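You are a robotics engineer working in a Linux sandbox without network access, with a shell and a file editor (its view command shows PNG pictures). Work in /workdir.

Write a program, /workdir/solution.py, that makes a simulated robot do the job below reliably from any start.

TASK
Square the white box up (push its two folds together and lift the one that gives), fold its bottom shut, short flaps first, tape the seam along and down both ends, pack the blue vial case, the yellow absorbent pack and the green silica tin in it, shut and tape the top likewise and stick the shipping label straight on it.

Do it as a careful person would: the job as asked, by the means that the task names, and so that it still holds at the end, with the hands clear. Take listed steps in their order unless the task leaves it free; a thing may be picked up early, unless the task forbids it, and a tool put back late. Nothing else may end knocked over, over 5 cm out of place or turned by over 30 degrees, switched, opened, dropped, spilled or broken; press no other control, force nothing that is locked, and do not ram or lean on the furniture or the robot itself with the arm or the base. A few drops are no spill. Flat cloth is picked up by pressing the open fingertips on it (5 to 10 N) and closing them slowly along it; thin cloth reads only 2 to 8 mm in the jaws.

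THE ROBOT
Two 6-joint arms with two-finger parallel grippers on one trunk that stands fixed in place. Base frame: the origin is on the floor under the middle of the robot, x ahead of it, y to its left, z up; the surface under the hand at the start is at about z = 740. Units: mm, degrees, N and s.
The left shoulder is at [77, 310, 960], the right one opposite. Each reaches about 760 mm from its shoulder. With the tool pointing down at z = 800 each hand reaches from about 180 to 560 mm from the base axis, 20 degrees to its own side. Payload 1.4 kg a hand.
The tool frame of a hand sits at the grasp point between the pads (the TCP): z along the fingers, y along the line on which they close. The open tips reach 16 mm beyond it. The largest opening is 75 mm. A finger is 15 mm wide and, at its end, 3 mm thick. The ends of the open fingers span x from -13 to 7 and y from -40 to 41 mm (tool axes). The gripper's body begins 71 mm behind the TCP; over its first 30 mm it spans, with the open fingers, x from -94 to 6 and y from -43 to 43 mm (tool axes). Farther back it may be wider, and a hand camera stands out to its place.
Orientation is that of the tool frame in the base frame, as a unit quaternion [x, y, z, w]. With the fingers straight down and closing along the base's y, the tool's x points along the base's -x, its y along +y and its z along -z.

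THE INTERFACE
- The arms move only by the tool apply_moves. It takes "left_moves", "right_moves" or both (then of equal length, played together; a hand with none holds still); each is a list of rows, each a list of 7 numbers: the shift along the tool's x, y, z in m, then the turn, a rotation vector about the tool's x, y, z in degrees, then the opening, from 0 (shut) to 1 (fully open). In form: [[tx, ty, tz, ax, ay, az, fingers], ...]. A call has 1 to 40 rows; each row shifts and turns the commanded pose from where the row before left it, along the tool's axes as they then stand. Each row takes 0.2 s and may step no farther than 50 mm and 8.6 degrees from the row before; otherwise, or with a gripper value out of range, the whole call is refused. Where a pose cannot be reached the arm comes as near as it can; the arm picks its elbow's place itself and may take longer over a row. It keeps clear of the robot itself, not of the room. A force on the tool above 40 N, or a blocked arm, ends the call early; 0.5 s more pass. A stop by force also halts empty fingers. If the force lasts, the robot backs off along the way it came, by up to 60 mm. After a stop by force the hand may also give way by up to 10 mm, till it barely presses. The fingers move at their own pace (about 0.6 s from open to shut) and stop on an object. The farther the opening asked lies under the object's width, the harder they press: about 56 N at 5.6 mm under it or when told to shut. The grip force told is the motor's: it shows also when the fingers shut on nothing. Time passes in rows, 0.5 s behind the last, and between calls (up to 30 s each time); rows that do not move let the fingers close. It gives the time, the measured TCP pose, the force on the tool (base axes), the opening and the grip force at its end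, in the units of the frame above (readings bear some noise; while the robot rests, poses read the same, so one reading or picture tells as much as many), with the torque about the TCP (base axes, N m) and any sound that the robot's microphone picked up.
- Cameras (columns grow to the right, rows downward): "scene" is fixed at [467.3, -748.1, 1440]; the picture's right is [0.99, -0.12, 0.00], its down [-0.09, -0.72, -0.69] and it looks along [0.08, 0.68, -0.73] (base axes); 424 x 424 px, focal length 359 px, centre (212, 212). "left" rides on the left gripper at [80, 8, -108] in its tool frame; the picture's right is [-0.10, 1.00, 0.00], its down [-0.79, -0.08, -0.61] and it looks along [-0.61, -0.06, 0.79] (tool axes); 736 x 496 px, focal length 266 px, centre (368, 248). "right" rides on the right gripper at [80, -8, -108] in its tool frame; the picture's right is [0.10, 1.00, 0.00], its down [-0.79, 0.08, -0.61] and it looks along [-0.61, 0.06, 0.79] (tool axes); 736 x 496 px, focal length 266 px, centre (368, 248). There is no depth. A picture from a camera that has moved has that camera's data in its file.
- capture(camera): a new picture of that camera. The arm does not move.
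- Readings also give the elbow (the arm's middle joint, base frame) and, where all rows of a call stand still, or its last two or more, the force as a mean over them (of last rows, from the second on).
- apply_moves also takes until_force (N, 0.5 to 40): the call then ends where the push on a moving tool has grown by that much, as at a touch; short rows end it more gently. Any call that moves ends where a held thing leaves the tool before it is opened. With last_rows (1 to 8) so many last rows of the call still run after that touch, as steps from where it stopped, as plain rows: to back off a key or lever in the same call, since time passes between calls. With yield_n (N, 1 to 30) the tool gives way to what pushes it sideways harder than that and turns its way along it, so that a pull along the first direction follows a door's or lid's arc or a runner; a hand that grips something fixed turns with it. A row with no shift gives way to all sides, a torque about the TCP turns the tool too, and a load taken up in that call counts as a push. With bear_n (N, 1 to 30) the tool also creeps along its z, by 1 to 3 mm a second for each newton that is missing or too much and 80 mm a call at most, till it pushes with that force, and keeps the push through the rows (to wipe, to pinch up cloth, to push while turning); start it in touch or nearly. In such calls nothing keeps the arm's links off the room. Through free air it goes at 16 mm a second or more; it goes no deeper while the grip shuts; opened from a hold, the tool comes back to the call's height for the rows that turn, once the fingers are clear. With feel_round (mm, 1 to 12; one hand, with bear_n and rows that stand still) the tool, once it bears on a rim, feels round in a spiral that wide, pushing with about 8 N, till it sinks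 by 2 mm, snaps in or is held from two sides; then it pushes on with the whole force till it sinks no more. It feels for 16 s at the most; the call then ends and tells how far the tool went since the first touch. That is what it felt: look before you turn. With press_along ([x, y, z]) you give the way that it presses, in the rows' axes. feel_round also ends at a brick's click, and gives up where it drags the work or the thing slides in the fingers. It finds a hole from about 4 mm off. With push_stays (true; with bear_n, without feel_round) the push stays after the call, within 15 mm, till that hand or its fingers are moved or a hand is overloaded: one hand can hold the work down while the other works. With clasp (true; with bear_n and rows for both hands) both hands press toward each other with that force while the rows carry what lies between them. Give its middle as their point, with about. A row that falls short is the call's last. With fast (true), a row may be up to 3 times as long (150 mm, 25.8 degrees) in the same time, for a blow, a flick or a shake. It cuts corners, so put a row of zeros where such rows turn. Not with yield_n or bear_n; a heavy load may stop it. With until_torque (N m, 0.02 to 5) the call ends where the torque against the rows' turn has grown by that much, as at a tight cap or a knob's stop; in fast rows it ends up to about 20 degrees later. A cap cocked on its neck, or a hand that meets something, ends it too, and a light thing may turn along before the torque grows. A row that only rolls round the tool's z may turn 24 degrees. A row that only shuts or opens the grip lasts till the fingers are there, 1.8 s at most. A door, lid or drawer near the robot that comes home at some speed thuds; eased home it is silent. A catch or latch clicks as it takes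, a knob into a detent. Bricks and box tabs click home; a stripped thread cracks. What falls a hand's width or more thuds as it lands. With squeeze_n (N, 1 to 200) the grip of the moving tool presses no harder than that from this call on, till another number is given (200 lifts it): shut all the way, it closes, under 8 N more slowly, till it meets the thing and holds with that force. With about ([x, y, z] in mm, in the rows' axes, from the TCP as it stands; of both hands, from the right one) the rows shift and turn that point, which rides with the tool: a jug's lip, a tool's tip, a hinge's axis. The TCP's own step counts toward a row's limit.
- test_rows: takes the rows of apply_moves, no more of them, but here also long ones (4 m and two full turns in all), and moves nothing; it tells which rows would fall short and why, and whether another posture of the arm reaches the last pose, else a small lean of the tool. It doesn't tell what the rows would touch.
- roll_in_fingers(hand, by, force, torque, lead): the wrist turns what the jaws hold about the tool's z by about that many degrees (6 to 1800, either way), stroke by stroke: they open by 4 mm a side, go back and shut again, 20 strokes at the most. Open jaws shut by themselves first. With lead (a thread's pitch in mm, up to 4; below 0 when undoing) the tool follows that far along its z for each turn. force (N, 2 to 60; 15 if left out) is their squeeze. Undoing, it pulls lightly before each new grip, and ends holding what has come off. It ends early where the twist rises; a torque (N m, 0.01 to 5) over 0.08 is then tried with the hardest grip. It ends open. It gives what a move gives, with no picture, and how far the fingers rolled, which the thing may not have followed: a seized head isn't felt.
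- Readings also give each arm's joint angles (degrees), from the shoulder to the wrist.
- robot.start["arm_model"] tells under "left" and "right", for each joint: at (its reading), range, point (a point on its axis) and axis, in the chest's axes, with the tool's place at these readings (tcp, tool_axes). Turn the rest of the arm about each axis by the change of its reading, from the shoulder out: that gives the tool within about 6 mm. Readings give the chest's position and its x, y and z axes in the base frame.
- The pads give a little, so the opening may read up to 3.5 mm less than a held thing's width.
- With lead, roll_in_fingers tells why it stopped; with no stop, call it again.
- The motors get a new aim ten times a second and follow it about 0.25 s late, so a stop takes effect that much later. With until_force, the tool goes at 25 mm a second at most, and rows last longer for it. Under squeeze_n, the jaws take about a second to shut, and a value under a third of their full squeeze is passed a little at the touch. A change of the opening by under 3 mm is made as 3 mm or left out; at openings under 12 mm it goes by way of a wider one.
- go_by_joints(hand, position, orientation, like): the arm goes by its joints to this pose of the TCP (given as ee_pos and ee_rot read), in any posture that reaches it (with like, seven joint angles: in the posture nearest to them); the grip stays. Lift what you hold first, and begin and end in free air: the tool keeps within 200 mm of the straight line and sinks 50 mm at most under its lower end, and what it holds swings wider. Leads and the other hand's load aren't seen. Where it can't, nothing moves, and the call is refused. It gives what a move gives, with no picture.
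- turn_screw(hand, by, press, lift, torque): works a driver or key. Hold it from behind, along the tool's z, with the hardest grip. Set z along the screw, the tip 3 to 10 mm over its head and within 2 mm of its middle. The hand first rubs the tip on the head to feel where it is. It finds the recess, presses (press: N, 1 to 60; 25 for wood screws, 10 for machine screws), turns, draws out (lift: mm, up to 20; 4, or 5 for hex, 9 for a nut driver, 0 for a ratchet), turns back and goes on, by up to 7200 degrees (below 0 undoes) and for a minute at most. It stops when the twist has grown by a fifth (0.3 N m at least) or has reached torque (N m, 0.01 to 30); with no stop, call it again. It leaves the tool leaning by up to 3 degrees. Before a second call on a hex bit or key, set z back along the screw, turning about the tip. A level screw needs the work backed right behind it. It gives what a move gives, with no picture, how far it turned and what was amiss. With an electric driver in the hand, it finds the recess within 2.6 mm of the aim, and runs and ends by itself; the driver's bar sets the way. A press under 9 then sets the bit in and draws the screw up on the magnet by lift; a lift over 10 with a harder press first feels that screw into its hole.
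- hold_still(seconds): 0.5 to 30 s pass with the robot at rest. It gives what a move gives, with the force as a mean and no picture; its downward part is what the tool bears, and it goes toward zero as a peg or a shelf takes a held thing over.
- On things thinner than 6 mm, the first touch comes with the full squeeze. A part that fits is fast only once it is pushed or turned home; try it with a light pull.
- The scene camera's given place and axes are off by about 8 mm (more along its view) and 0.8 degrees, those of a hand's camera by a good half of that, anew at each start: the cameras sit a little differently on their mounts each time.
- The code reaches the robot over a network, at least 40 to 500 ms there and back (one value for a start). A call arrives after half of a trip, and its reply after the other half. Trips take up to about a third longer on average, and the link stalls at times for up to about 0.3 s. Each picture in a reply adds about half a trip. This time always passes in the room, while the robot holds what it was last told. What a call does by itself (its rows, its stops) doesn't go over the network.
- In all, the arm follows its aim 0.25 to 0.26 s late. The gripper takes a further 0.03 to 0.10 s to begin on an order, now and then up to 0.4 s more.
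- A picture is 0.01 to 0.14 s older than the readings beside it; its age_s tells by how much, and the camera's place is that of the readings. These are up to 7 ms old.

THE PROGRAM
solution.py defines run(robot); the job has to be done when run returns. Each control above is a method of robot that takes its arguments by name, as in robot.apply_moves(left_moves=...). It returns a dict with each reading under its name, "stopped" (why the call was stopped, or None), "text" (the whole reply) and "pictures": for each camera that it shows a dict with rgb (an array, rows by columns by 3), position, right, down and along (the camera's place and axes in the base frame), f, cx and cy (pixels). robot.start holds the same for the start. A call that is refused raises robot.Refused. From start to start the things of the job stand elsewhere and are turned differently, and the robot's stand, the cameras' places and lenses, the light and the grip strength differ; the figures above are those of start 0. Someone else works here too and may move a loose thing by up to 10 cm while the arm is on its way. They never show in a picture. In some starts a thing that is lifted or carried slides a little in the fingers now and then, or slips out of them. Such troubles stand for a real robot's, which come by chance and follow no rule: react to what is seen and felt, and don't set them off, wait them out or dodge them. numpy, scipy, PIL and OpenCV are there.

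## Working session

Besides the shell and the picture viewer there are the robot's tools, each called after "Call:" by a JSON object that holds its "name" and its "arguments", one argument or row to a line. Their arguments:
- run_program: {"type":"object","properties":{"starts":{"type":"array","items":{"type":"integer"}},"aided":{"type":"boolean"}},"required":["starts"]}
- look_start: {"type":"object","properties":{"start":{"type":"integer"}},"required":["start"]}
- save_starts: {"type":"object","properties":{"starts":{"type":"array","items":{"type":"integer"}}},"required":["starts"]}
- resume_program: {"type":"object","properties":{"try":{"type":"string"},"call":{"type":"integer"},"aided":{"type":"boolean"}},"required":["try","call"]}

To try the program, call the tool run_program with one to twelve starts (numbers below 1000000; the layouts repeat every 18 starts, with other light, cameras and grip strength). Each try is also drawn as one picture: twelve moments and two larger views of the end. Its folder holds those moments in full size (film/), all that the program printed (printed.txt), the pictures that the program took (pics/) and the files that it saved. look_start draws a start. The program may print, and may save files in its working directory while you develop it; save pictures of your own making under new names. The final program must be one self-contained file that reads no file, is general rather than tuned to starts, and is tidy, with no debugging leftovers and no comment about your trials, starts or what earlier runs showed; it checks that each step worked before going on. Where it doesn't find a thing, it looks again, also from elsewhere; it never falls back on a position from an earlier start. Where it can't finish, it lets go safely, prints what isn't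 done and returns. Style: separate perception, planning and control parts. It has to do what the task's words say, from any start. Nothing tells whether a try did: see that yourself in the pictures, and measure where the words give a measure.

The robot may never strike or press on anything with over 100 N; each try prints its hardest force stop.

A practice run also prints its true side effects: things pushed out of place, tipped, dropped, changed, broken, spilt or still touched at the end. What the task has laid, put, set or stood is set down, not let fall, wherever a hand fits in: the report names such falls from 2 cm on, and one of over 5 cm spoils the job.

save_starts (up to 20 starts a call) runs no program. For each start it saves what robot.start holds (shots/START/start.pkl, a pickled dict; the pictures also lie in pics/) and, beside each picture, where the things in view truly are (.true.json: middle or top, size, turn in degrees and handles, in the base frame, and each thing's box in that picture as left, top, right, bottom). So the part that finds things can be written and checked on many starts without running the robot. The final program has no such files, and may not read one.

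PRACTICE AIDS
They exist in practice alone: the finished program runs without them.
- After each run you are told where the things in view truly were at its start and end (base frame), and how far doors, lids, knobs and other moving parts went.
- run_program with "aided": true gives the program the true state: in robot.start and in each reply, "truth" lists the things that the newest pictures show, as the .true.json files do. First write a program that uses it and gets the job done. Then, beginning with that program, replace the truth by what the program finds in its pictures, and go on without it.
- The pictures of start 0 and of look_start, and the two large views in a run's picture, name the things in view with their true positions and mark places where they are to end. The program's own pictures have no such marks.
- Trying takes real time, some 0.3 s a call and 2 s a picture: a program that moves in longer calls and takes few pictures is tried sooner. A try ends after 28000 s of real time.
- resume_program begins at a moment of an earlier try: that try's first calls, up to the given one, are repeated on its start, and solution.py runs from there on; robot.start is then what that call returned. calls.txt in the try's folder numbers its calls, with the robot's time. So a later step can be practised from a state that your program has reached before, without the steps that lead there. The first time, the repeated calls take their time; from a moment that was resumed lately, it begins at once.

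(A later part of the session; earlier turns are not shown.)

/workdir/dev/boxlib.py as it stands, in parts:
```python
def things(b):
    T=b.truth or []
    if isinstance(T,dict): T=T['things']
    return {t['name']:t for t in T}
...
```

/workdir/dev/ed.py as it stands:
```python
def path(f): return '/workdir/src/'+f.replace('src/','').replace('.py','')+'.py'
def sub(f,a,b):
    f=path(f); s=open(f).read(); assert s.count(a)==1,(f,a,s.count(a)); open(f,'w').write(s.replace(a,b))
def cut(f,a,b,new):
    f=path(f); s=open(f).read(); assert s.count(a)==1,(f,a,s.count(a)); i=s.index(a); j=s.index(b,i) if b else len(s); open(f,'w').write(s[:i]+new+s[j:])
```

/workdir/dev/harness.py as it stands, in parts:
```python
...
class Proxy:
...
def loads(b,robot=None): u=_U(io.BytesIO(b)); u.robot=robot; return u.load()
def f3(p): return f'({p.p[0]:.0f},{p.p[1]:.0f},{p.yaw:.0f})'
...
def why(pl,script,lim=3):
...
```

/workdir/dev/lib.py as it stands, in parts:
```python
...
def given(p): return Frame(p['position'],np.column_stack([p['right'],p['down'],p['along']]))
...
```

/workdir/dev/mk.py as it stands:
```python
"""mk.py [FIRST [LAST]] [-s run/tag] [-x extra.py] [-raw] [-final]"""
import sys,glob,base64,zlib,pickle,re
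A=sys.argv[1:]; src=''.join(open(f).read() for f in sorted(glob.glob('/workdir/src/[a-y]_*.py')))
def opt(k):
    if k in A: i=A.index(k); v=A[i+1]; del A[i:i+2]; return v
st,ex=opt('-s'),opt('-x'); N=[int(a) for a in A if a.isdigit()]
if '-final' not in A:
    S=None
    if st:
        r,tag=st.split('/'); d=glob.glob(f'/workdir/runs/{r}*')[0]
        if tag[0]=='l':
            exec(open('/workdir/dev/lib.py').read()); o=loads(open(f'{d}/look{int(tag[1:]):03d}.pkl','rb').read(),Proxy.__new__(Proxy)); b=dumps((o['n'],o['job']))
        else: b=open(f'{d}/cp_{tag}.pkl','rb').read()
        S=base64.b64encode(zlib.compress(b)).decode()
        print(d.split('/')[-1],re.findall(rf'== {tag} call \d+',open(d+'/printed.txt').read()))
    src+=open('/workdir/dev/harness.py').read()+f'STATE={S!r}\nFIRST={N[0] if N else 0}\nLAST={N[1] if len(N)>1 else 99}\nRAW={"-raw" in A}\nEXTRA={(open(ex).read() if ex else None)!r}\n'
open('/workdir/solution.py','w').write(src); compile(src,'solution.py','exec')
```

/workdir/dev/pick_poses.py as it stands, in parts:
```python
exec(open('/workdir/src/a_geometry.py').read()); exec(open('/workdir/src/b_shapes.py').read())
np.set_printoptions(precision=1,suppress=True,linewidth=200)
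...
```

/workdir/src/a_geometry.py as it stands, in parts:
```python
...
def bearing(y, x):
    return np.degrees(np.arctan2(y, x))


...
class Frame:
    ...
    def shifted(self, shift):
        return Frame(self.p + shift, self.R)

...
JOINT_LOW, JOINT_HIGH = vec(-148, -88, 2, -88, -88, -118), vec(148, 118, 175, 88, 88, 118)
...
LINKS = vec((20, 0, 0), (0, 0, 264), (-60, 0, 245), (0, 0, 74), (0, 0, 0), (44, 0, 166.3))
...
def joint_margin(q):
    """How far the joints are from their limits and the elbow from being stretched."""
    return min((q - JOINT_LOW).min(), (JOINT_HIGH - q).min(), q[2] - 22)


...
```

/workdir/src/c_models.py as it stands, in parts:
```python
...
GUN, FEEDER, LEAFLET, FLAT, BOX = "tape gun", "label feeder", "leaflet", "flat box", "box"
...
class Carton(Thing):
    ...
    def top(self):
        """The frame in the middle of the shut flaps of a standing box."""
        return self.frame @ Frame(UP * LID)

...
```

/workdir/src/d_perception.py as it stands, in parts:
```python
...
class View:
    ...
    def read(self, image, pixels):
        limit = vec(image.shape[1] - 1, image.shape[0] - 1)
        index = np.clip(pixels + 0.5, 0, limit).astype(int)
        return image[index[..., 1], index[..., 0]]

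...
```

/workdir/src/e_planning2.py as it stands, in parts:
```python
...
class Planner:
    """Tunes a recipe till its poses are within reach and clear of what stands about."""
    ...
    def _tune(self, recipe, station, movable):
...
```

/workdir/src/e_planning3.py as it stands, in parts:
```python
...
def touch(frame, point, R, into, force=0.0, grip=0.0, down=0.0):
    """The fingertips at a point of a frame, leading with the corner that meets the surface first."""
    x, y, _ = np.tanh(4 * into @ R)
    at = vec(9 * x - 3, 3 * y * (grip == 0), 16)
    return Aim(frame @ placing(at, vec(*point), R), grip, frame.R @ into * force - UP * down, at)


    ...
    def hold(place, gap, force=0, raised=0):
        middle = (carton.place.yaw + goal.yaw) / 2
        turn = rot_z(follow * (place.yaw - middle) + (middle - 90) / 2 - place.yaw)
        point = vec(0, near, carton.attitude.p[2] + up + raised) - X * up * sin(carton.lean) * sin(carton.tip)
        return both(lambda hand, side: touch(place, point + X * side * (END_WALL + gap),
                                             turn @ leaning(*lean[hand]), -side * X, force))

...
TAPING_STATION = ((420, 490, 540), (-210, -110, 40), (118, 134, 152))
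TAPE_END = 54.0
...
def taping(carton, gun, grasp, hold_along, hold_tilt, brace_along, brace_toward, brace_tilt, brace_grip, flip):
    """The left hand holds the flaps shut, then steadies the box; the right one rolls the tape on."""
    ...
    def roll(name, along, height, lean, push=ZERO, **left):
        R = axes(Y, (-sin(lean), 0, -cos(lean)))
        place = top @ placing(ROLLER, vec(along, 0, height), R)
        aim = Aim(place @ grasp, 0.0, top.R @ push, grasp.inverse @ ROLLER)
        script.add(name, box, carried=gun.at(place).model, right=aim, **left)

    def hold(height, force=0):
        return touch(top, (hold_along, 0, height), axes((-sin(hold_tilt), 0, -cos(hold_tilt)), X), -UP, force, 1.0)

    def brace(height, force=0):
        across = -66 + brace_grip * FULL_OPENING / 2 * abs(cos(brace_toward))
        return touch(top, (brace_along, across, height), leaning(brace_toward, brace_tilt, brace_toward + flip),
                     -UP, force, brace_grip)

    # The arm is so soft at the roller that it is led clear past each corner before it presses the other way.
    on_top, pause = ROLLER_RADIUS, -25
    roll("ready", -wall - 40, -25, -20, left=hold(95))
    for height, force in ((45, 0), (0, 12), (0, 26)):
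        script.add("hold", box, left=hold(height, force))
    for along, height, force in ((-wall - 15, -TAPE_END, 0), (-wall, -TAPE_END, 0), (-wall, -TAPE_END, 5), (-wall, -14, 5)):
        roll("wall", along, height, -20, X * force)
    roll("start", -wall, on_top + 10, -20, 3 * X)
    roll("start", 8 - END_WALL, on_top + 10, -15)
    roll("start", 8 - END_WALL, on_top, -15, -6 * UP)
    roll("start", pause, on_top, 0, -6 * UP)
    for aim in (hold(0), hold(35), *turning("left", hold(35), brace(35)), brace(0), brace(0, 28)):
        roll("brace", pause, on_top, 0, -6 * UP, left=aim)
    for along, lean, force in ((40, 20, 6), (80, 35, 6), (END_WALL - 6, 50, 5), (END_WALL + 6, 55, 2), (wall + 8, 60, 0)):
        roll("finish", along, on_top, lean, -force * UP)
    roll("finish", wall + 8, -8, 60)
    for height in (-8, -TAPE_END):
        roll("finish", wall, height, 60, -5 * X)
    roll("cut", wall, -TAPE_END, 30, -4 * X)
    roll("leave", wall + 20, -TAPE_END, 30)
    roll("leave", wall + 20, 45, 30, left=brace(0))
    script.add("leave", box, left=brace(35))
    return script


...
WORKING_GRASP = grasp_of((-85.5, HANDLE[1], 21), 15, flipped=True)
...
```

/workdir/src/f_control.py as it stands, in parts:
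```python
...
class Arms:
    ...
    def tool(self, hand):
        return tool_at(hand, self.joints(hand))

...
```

View /workdir/v/a.png

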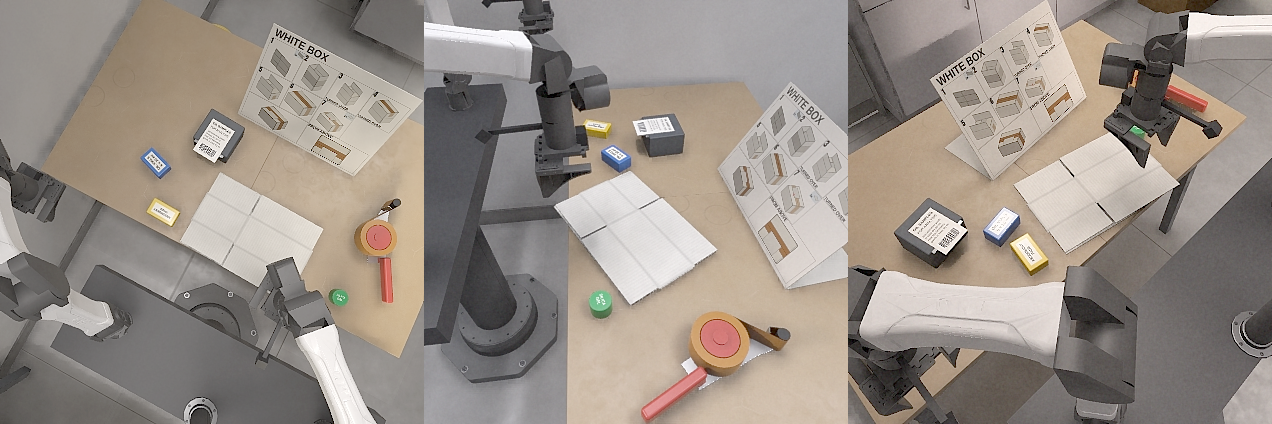

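```bash
cd /workdir && cat > dev/t.py <<'EOF'
from ed import *
sub('src/a_geometry.py','''    """How far the joints are from their limits and the elbow from being stretched."""
    return min((q - JOINT_LOW).min(), (JOINT_HIGH - q).min(), q[2] - 22)''','''    """How far the joints are from their limits, and the arm, in mm, from its full stretch."""
    bend = q[2] - bearing(-LINKS[2, 0], LINKS[2, 2])
    return min((q - JOINT_LOW).min(), (JOINT_HIGH - q).min(), (bend ** 2 / 51 if bend > 0 else bend) - 1)''')
f='src/e_planning3.py'
sub(f,'left=hold(95))','left=hold(95)._replace(tool=hold(95).tool.shifted(top.R @ X * 20)))')
sub(f,'''    for height in (-8, -TAPE_END):
        roll("finish", wall, height, 60, -5 * X)
    roll("cut", wall, -TAPE_END, 30, -4 * X)
    roll("leave", wall + 20, -TAPE_END, 30)
''','''    for height in (-8, 6 - TAPE_END):
        roll("finish", wall, height, 60, -5 * X)
    roll("cut", wall, -TAPE_END, 30, -4 * X)
    roll("leave", wall + 20, -TAPE_END, 30)
''')
sub(f,'''    def hold(height, force=0):
        return touch(top, (hold_along, 0, height)''','''    def hold(height, force=0, back=0):
        return touch(top, (hold_along + back, 0, height)''')
sub(f,'left=hold(95)._replace(tool=hold(95).tool.shifted(top.R @ X * 20)))','left=hold(95, back=20))')
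EOF
PYTHONPATH=dev python dev/t.py; cat > dev/t.py <<'EOF'
exec(open('dev/lib.py').read())
for f in ('runs/085_start4/cp_10.pkl','runs/075_start4/cp_c.pkl'):
  n,job=loads(open(f,'rb').read(),Proxy.__new__(Proxy))
  gun=job.things[GUN]
  pl=Planner(job.bench,job.box,gun)
  for st in [TAPING_STATION,((420,505,560),(-240,-150,40),(118,132,152))]:
    rec=taping.given(grasp=WORKING_GRASP); t=time.time(); p=pl._tune(rec,st,()); print(f3(p.place),round(p.worst,1),[round(float(v),1) for k,v in p.values.items()],why(pl,p.script,1.5),round(time.time()-t))
EOF
OMP_NUM_THREADS=1 python dev/t.py | cut -c1-300 | head -5
```

```text
(510,-148,133) 3.6 [67.8, 33.0, 62.0, 120.1, 76.0, 0.6, 0.0] xtures/0@finish27=4 8
(506,-167,132) 3.6 [68.0, 32.0, 44.2, 126.6, 65.0, 0.6, 0.0] held@finish21=2 xtures/0@finish27=4 3
(494,-144,131) 3.9 [77.2, 38.0, 62.0, 122.7, 75.3, 0.6, 180.0] marg2@brace16=3 arms@finish25=4 xtures/0@finish24=4 7
(496,-141,131) 4.7 [72.2, 38.0, 62.0, 123.8, 71.8, 0.6, 180.0] marg2@brace15=3 arms@finish25=5 held@finish21=2 xtures/0@finish24=3 5
```

```bash
cd /workdir && sed -i 's/^TAPING_STATION = .*/TAPING_STATION = ((440, 502, 550), (-220, -150, 0), (120, 132, 148))/' src/e_planning3.py && python dev/mk.py 10 12 -s 085/10
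```

```text
085_start4 ['== 10 call 441']
```

Call:
{"name": "resume_program", "arguments": {
  "try": "runs/085_start4",
  "call": 441,
  "aided": true
}}

```text
start 4: the program ran to its end; ended at 1201 s after 83 calls; force stops 0; side effects: none; picture: runs/086_start4/film.png
truly, at the start (base frame, mm): white box middle [495.0, -25.0, 742.0], turned -90.0 degrees; blue vial case middle [490.0, 277.0, 759.0], turned 91.0 degrees; white box inside top [450.0, -25.0, 818.0], turned -90.0 degrees; yellow absorbent pack middle [490.0, 149.0, 755.0], turned -100.0 degrees; green silica tin middle [400.0, -365.0, 758.0], turned -90.0 degrees; shipping label middle [615.0, 240.0, 815.0], turned -90.0 degrees; white box back bottom flap middle [406.0, -175.0, 751.0], turned to 0.0 degrees (shut 90.0, open 0.0); white box right bottom flap middle [410.0, -210.0, 744.0], turned to -0.0 degrees (shut 90.0, open 0.0); white box front bottom flap middle [406.0, -25.0, 742.0], turned to 0.0 degrees (shut 90.0, open 0.0); white box left bottom flap middle [410.0, 10.0, 748.0], turned to 0.0 degrees (shut 90.0, open 0.0); white box back wall middle [495.0, -175.0, 751.0], turned to 178.0 degrees (shut 90.0, open 0.0); white box left wall middle [495.0, 10.0, 748.0], turned to 2.0 degrees (shut 90.0, open 0.0); white box right wall middle [495.0, -210.0, 744.0], turned to 2.0 degrees (shut 90.0, open 0.0); label feeder middle [641.0, 240.0, 777.0], turned -90.0 degrees; white box left top flap middle [580.0, 10.0, 748.0], turned to 0.0 degrees (shut 90.0, open 0.0); white box back top flap middle [584.0, -175.0, 751.0], turned to 0.0 degrees (shut 90.0, open 0.0)
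truly, at the end (base frame, mm): white box middle [560.0, -112.0, 792.0], turned -53.0 degrees; shipping label middle [615.0, 240.0, 815.0], turned -90.0 degrees; red tape gun middle [531.0, -448.0, 769.0], turned 9.0 degrees; white box right wall middle [568.0, -249.0, 792.0], turned to 88.3 degrees (shut 90.0, open 0.0); white box back wall middle [440.0, -208.0, 792.0], turned to 91.7 degrees (shut 90.0, open 0.0); white box right top flap middle [544.0, -219.0, 839.0], turned to 90.2 degrees (shut 90.0, open 0.0); white box back top flap middle [471.0, -185.0, 843.0], turned to 90.3 degrees (shut 90.0, open 0.0); white box back bottom flap middle [471.0, -185.0, 742.0], turned to 90.0 degrees (shut 90.0, open 0.0); white box front top flap middle [530.0, -135.0, 843.0], turned to 90.3 degrees (shut 90.0, open 0.0); white box left wall middle [432.0, -71.0, 792.0], turned to 88.3 degrees (shut 90.0, open 0.0); white box left top flap middle [456.0, -101.0, 839.0], turned to 90.0 degrees (shut 90.0, open 0.0); label feeder middle [641.0, 240.0, 777.0], turned -90.0 degrees
truly, parts that move: white box back bottom flap turns from 90 (shut) to 0 (open) degrees: 0 at the start, 0 to 90.2 on the way, 90 at the end; white box right bottom flap turns from 90 (shut) to 0 (open) degrees: -0 at the start, -0 to 89.9 on the way, 89.7 at the end; white box front bottom flap turns from 90 (shut) to 0 (open) degrees: 0 at the start, 0 to 90.2 on the way, 90 at the end; white box left bottom flap turns from 90 (shut) to 0 (open) degrees: 0 at the start, 0 to 89.9 on the way, 89.7 at the end; white box back wall turns from 90 (shut) to 0 (open) degrees: 178 at the start, 91.7 to 178 on the way, 91.7 at the end; white box left wall turns from 90 (shut) to 0 (open) degrees: 2 at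 the start, 2 to 88.3 on the way, 88.3 at the end; white box right wall turns from 90 (shut) to 0 (open) degrees: 2 at the start, 2 to 88.3 on the way, 88.3 at the end; white box left top flap turns from 90 (shut) to 0 (open) degrees: 0 at the start, -1.5 to 152.1 on the way, 90 at the end
== 10 call 441 t=0
   shut and tape the top
 taping ->(505,-173,132) w3.6 4s  xtures/0@finish27=4
 shifting  w1.6 1s  
  [445] box (420,2,89) tip0 lean0 [90,90,0,0] T (420,-3,88) z792 tip0 wall88 rt88 lt86 lb90 rb90 bb90 fb90 1s
  [452] box (510,-161,128) tip0 lean0 [90,90,0,0] T (506,-164,128) z792 tip0 wall88 rt88 lt86 lb90 rb90 bb90 fb90 1s
 taping  w5.3 3s  arms@finish24=4 held@finish21=5
 bending  w1.0 1s  
  [456] box (510,-160,127) tip0 lean0 [90,90,0,0] T (506,-164,128) z792 tip0 wall88 rt88 lt86 rb90 bb90 1s
 bending  w0.8 1s  
  [464] box (510,-159,127) tip0 lean0 [90,90,40,0] T (508,-164,127) z792 tip0 wall88 rt88 lt86 bb90 bt33 1s
 folding_long  w0.7 0s  
  [472] box (508,-161,127) tip0 lean0 [90,90,29,36] T (503,-168,127) z792 tip0 wall88 rt88 lt88 rb90 bb90 bt33 ft34 3s
  [478] box (504,-157,128) tip0 lean0 [90,90,48,45] T (500,-160,128) z792 tip0 wall88 rt88 lt88 rb90 bb90 bt47 ft48 3s
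 taking_gun  w0.0 0s  
  [482] pe gun (512,-414,62) T (511,-420,59) z769 1s
 taping  w4.6 5s  arms@finish24=4 held@finish21=5 xtures/0@finish27=3
  [489] box (506,-159,128) tip0 lean0 [90,90,47,44] T (500,-160,128) z792 tip0 wall88 rt88 lt88 rb90 bt47 ft48 2s
  [492] heard rip, snap, rip stopped None
  [493] heard rip, rip stopped None
  [494] heard rip, rip stopped None
  [497] heard rip, rip, rip, rip stopped None
  [498] heard rip, rip stopped None
  [499] heard rip, rip stopped None
  [500] heard snap, rip, snap stopped None
  [509] pe gun (512,-415,62) T (509,-420,61) z769 1s
== 11 call 509 t=1176
   put the tape gun back
 returning_gun  w0.0 0s  
  [513] pe gun (514,-414,62) T (509,-420,61) z769 1s
  [524] pe gun (577,-430,10) T (567,-434,9) z769 1s
== 12 call 524 t=1200
```

```bash
cd /workdir && wc -l src/*.py && ls dev && ls runs | tail -5 && cat src/g_job.py
```

```text
   208 src/a_geometry.py
    79 src/b_shapes.py
   221 src/c_models.py
   580 src/d_perception.py
   104 src/e_planning.py
   228 src/e_planning2.py
   419 src/e_planning3.py
   199 src/f_control.py
   342 src/g_job.py
  2380 total
bench1.pkl
bench13.pkl
bench14.pkl
bench4.pkl
bench8.pkl
boxlib.py
cal_test.py
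calba.py
calba2.py
calba3.py
calfit.py
calfree.pkl
calmatch.pkl
calposes.pkl
cam.py
camerr.py
collect.py
crop.py
dry.py
drystubs.py
dryx.py
e1.py
e10.py
e11.py
e2.py
e3.py
e4.py
e5.py
e6.py
e7.py
e8.py
e9.py
ed.py
fake.py
fitkin.py
geo.py
gunlib.py
gunortho.py
harness.py
kin.py
last
layouts.pkl
layouts.py
lib.py
lib0.py
m.py
mk
mk.py
ortho.py
pick_poses.py
rel.py
search1.py
search2.py
search3.py
stiff.py
t.py
t1.py
t10.py
t11.py
t12.py
t13.py
t14.py
t15.py
t16.py
t2.py
t3.py
t4.py
t5.py
t6.py
t7.py
t8.py
t9.py
top.py
tp.py
truecams.pkl
two.py
view.py
vl.py
x0.py
x1.py
x2.py
082_start4
083_start4
084_start4
085_start4
086_start4


# ======================================================================================
# The job
# ======================================================================================

# Postures of the left arm from which its camera sees the table; the right arm mirrors them.
SURVEY = ((-29, -42, 145, 18, 24, -59), (-53, -42, 149, 23, -53, 20), (-25, 15, 95, 50, 0, -25),
          (14, 10, 95, 58, 0, 0), (16, 10, 104, 29, 63, 99), (-55, -15, 111, 70, -19, 95),
          (30, 30, 103, 62, 60, -81), (-10, -25, 125, 45, 10, 0))
LOOKOUTS = (SURVEY[7], SURVEY[0], SURVEY[1], SURVEY[3])
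UNKNOWN_TABLE = [block((900, 0, 790), (1280, 2000, 100)), block((900, 0, 900), (520, 2000, 400))]


class Worker:
    """Looks, makes room, and picks things up and puts them down."""

    def __init__(self, robot):
        self.arms = Arms(robot)
        self.eyes = Eyes(robot, self.arms)
        self.bench = Bench()
        self.things = self.bench.things

    def travel(self, **goals):
        self.arms.travel([*self.bench.blocks(), self.bench.table], **goals)

    def survey(self):
        for hand in HANDS:
            self.arms.anchor(hand)
        views, readings = [], []
        for posture in SURVEY:
            self.arms.travel(TRUNK + UNKNOWN_TABLE, **postured(posture, HANDS))
            views += self.eyes.look(*(CAMERAS if posture in LOOKOUTS[::2] else HANDS))
            readings += [self.arms.readings(hand) for hand in HANDS]
        self.eyes.calibrate(views, readings, self.bench)

    def glance(self, name, *states):
        """Looks for a thing without moving, and tells whether it was found."""
        views = self.eyes.look()
        self.bench.review(views, name)
        return self.bench.find(name, views, states)

    def seek(self, name, *states):
        """Looks for a thing from one place after another."""
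        views = []
        for posture in LOOKOUTS:
            self.travel(**postured(posture, [hand for hand in HANDS if not self.arms.load[hand]]))
            views += self.eyes.look()
            self.bench.review(views, name)
            if self.bench.find(name, views, states):
                return self.things[name]
        raise Trouble(f"the {name} is not to be seen")

    def see(self, name, *states):
        return self.things[name] if self.glance(name, *states) else self.seek(name, *states)

    def make_room(self, recipe, name, *also):
        """Moves what has to be moved for a recipe, and gives it with all its values settled."""
        for _ in range(7):
            plan = Planner(self.bench, *(self.things[one] for one in (name, *also))).plan(recipe)
            if plan.in_the_way:
                self.set_aside(plan.in_the_way[0], plan.script.sweep)
            elif plan.place:
                self.shift(name, plan.place)
            else:
                return recipe.given(**plan.values)
            recipe = recipe.like(plan.values)
        raise Trouble(f"no room can be made to work on the {name}")

    def prepare(self, recipe, *names):
        """Takes the hands to the first pose of a recipe, and gives it settled for the things as seen from there."""
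        for _ in range(4):
            settled = self.make_room(recipe, *names)
            before = [self.things[name] for name in names]
            self.travel(**settled(*before)["ready"][0].aims)
            seen = self.glance(names[-1])
            if not seen:
                self.seek(names[-1])
            if not has_moved(before[-1], self.things[names[-1]]):
                self.travel(**settled(*(self.things[name] for name in names))["ready"][0].aims)
                return settled
        raise Trouble(f"the {names[-1]} does not stay where it is")

    def script(self, recipe, name):
        return self.prepare(recipe, name)(self.things[name])

    def shift(self, name, goal):
        script = self.script((dragging if name == FLAT else shifting).given(goal=goal), name)
        self.arms.follow(script["take"], 5)
        self.arms.follow(script["shift"], 7, 2)
        self.bench.put(self.things[name].at(goal))
        self.arms.follow(script["leave"])
        self.see(name)

    def pick_up(self, name, hand, script):
        width, squeeze, weight = HOLDING[name]
        self.arms.follow(script["take"], 10)
        self.arms.grip(squeeze, **{hand: 0.0})
        if abs(self.arms.width(hand) - width) > 7:
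            raise Trouble(f"the {name} is not in the fingers")
        self.arms.load[hand] = Load(self.things.pop(name), script.grasp, weight)
        self.arms.follow(script["lift"], 10)
        self.check_hold(hand)

    def check_hold(self, hand):
        name = self.arms.load[hand].thing.name
        if abs(self.arms.width(hand) - HOLDING[name][0]) > 7:
            raise Trouble(f"the {name} has slipped from the fingers")

    def put_down(self, hand, place, opening):
        """Sets what a hand carries down from just above a place, and lets go of it."""
        thing, grasp, _ = self.arms.load[hand]
        self.arms.move(5, **{hand: place @ grasp})
        self.arms.load[hand] = None
        self.bench.put(thing.at(place))
        self.arms.grip(**{hand: opening})
        self.arms.move(12, **{hand: (place @ grasp).backed(75)})

    def move_thing(self, name, hand, recipe):
        script = self.script(recipe, name)
        self.pick_up(name, hand, script)
        self.arms.follow(script["carry"], 20, 5)
        self.put_down(hand, script.result.place, script["leave"][0].aims[hand].grip)
        self.see(name)

    def set_aside(self, name, sweep):
        item = self.things[name]
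        hand = nearer_hand(item)
        spot = Planner(self.bench, item).free_spot(hand, sweep)
        self.move_thing(name, hand, setting_aside.given(hand=hand, spot=spot))


# The width of each thing in the fingers, the squeeze for it, and its weight.
HOLDING = {CASE: (50, 15, 1), PACK: (51, 10, 0.5), TIN: (48, 15, 0.5), GUN: (21, 200, 4)}


def postured(posture, hands):
    return {hand: Aim(tool_at(hand, mirrored(hand, posture)), 1.0) for hand in hands}


def has_moved(before, after):
    distance, angle = before.place.apart(after.place)
    return distance > 16 or angle > 8


def nearer_hand(thing):
    return "left" if thing.place.p[1] > 0 else "right"


class Job(Worker):
    """The steps of the task."""

    def __init__(self, robot):
        super().__init__(robot)
        self.gun_home = None

    def steps(self):
        return [("find the things", self.survey),
                ("square the box up", self.square_up),
                ("stand the box on end", self.stand_up),
                ("fold the bottom's short flaps in", self.fold_short),
                ("shut and tape the bottom", self.shut_and_tape),
                ("turn the box over", self.turn_over),
                *((f"pack the {name}", partial(self.pack, name)) for name in STOWAGE),
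                ("fold the top's short flaps in", self.fold_short),
                ("shut and tape the top", self.shut_and_tape),
                ("put the tape gun back", self.return_gun)]

    @property
    def box(self):
        return self.things[BOX]

    def change_box(self, **changes):
        self.bench.put(replace(self.box, **changes))

    def tip_of(self, hand):
        return self.arms.tool(hand) @ self.arms.aim[hand].at

    def lift_fold(self):
        """Brings the fold of the flat box half way up, and gives the script by which that goes on."""
        recipe = self.prepare(opening.given(height=UPPER_LAYER), FLAT)
        flat, height, wanted = self.things[FLAT], UPPER_LAYER + 2, UPPER_LAYER
        self.arms.follow(recipe(flat)["sound"], 4)
        table = self.tip_of("right")[2]
        for _ in range(9):
            script = recipe(flat, height=height)
            self.arms.follow(script["take"], 4)
            reached, span = self.tip_of("right")[2] - table, self.tip_of("left") - self.tip_of("right")
            if self.arms.pushing("right") @ unit(span) < 5:
                self.arms.move(8, left=script["take"][0].aims["left"], right=script["ready"][0].aims["right"])
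                height, wanted = height - 3, wanted - 0.7
                continue
            if abs(reached - wanted) < 0.8:
                self.arms.follow(script["lift"], 5)
                if np.linalg.norm(self.tip_of("left") - self.tip_of("right")) < np.linalg.norm(span) - 9:
                    self.things.pop(FLAT)
                    return script
                self.arms.follow(script["lift"][-2:2:-1] + script["take"][-1:], 5)
                wanted += 1.0
            self.arms.follow(script["take"][-2::-1], 5)
            height += wanted - reached
        raise Trouble("the fold does not give")

    def square_up(self):
        if FLAT in self.things:
            script = self.lift_fold()
        else:
            script = self.script(opening.given(height=-6).here(), BOX)
            self.arms.follow(script["sound"][:1] + script["take"] + script.get("lift", []), 4)
        self.bench.put(script.result)
        self.arms.follow(script["raise"] + script["clear"], 5)
        self.travel(left=REST["left"])
        self.arms.follow(script["over"], 6)
        if self.see(BOX, *(replace(self.box, lean=lean) for lean in (40, 75))).lean > 30:
            raise Trouble("the box has sprung back too far")

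    def stand_up(self):
        script = self.script(standing_up, BOX)
        self.arms.follow(script["take"], 8)
        self.arms.grip(25, left=0.0, right=0.0)
        self.arms.follow(script["turn"], 8, 2.5)
        self.arms.follow(script["rest"], 3)
        self.arms.grip(3, left=0.0, right=0.0)
        self.arms.follow(script["swing"], 3)
        self.bench.put(script.result)
        self.arms.grip(left=0.5, right=0.5)
        self.arms.follow(script["leave"], 10)
        self.see(BOX)

    def bend(self, recipe, hand, flap):
        script = self.script(recipe.given(hand=hand, flap=flap), BOX)
        self.arms.follow(script["take"], 10)
        self.arms.follow(script["bend"], 6, 4, squeeze=25)
        self.bench.put(script.result)
        self.arms.follow(script["leave"], 12)

    def push_flaps(self, recipe):
        script = self.script(recipe, BOX)
        self.arms.follow(script["fold"], 6, 4)
        self.bench.put(script.result)
        self.arms.follow(script["leave"], 10, 4)
        return self.see(BOX).flaps

    def fold_short(self):
        self.make_room(folding_short, BOX)
        for hand, flap in zip(HANDS, SHORT_FLAPS):
            self.bend(bending_short, hand, flap)
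        if min(self.push_flaps(folding_short)[:2]) < 70:
            raise Trouble("a short flap has sprung back too far")
        self.bench.put(self.box.folded(90, *SHORT_FLAPS))

    def fold_long(self):
        for flap in LONG_FLAPS:
            self.bend(bending_long, "left", flap)
        if min(self.push_flaps(folding_long)[2:]) < 36:
            raise Trouble("a long flap has sprung back too far")

    def shut_and_tape(self):
        self.make_room(taping.given(grasp=WORKING_GRASP), BOX, GUN)
        self.fold_long()
        self.take_gun()
        self.tape()
        self.park_gun()

    def take_gun(self):
        if not self.gun_home:
            self.prepare(parking_gun, GUN)
            self.gun_home = self.things[GUN].place
            self.move_thing(GUN, "right", parking_gun)
        self.pick_up(GUN, "right", self.script(taking_gun, GUN))

    def tape(self):
        gun, grasp, weight = self.arms.load["right"]
        recipe = taping.given(**Planner(self.bench, self.box, gun).plan(taping.given(grasp=grasp).here()).values)
        self.travel(**recipe(self.box, gun, grasp=grasp)["ready"][0].aims)
        before, view = self.box, self.eyes.look("left", hiding=["left"])
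        if not self.bench.find(BOX, view + self.eyes.look("scene")) or has_moved(before, self.box):
            raise Trouble("the box has been moved")
        held = self.arms.aim["right"].tool @ grasp.inverse
        off = fit_across(LOOSE_TAPE.at(held), held.R[:, 2], view, self.box.model.blocks)
        if off is None:
            raise Trouble("the tape gun is not where it should be in the fingers")
        script = recipe(self.box, gun, grasp=grasp.shifted(-off * UP))
        for name, poses in script.items():
            self.arms.follow(poses, 8 if name in ("ready", "brace", "leave") else 4)
        self.change_box(flaps=SHUT)

    def is_taped(self):
        """Whether the tape is seen on the seam, as much of the box as shows."""
        share = share_coloured(self.box.frame @ SEAM, "orange", self.eyes.look(), self.bench.blocks())
        return share is not None and share > 0.85

    def park_gun(self):
        gun, grasp, _ = self.arms.load["right"]
        self.travel(left=REST["left"], right=(gun.place @ grasp).raised(60))
        self.put_down("right", gun.place, 0.7)
        self.see(GUN)

    def return_gun(self):
        self.move_thing(GUN, "right", returning_gun.given(home=self.gun_home))

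    def turn_over(self):
        if not self.box.bottom_shut:
            self.change_box(tip=180.0, lean=0.0, flaps=UPRIGHT, bottom_shut=True)
        if self.box.tip == 180:
            script = self.script(laying_down, BOX)
            self.arms.follow(script["take"], 4)
            self.arms.follow(script["turn"], 6)
            self.bench.put(script.result)
            self.arms.follow(script["leave"], 4)
            self.see(BOX)
        self.stand_up()

    def pack(self, name):
        try:
            recipe = self.prepare(packing.given(hand=nearer_hand(self.things[name])), BOX, name)
        except NoRoom:
            self.set_aside(name, bulk(self.box.model))
            recipe = self.prepare(packing.given(hand=nearer_hand(self.things[name])), BOX, name)
        item, before = self.things[name], self.box
        hand, script = recipe.values["hand"], recipe(before, item)
        self.pick_up(name, hand, script)
        self.travel(**{hand: script["above"][0].aims[hand]._replace(grip=0.0)})
        self.check_hold(hand)
        if not self.glance(BOX) or has_moved(before, self.box):
            raise Trouble("the box has been moved")
        script = recipe(self.box, item)
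        way_in = [pose.aims[hand]._replace(grip=0.0) for pose in script["above"] + script["lower"]]
        self.arms.move(10, **{hand: way_in[:-1]})
        self.arms.move(5, **{hand: way_in[-1]})
        self.arms.load[hand] = None
        self.arms.grip(**{hand: script["leave"][0].aims[hand].grip})
        self.arms.follow(script["leave"], 12)
        floor = self.box.frame @ vec(*product(range(-100, 101, 5), range(-70, 71, 5), [FLOOR + 40]))
        if (share_coloured(floor, item.form.colours[0], self.eyes.look(hand), ()) or 0) < 0.005:
            raise Trouble(f"the {name} is not to be seen in the box")


def run(robot):
    job = Job(robot)
    for what, step in job.steps():
        step()
```

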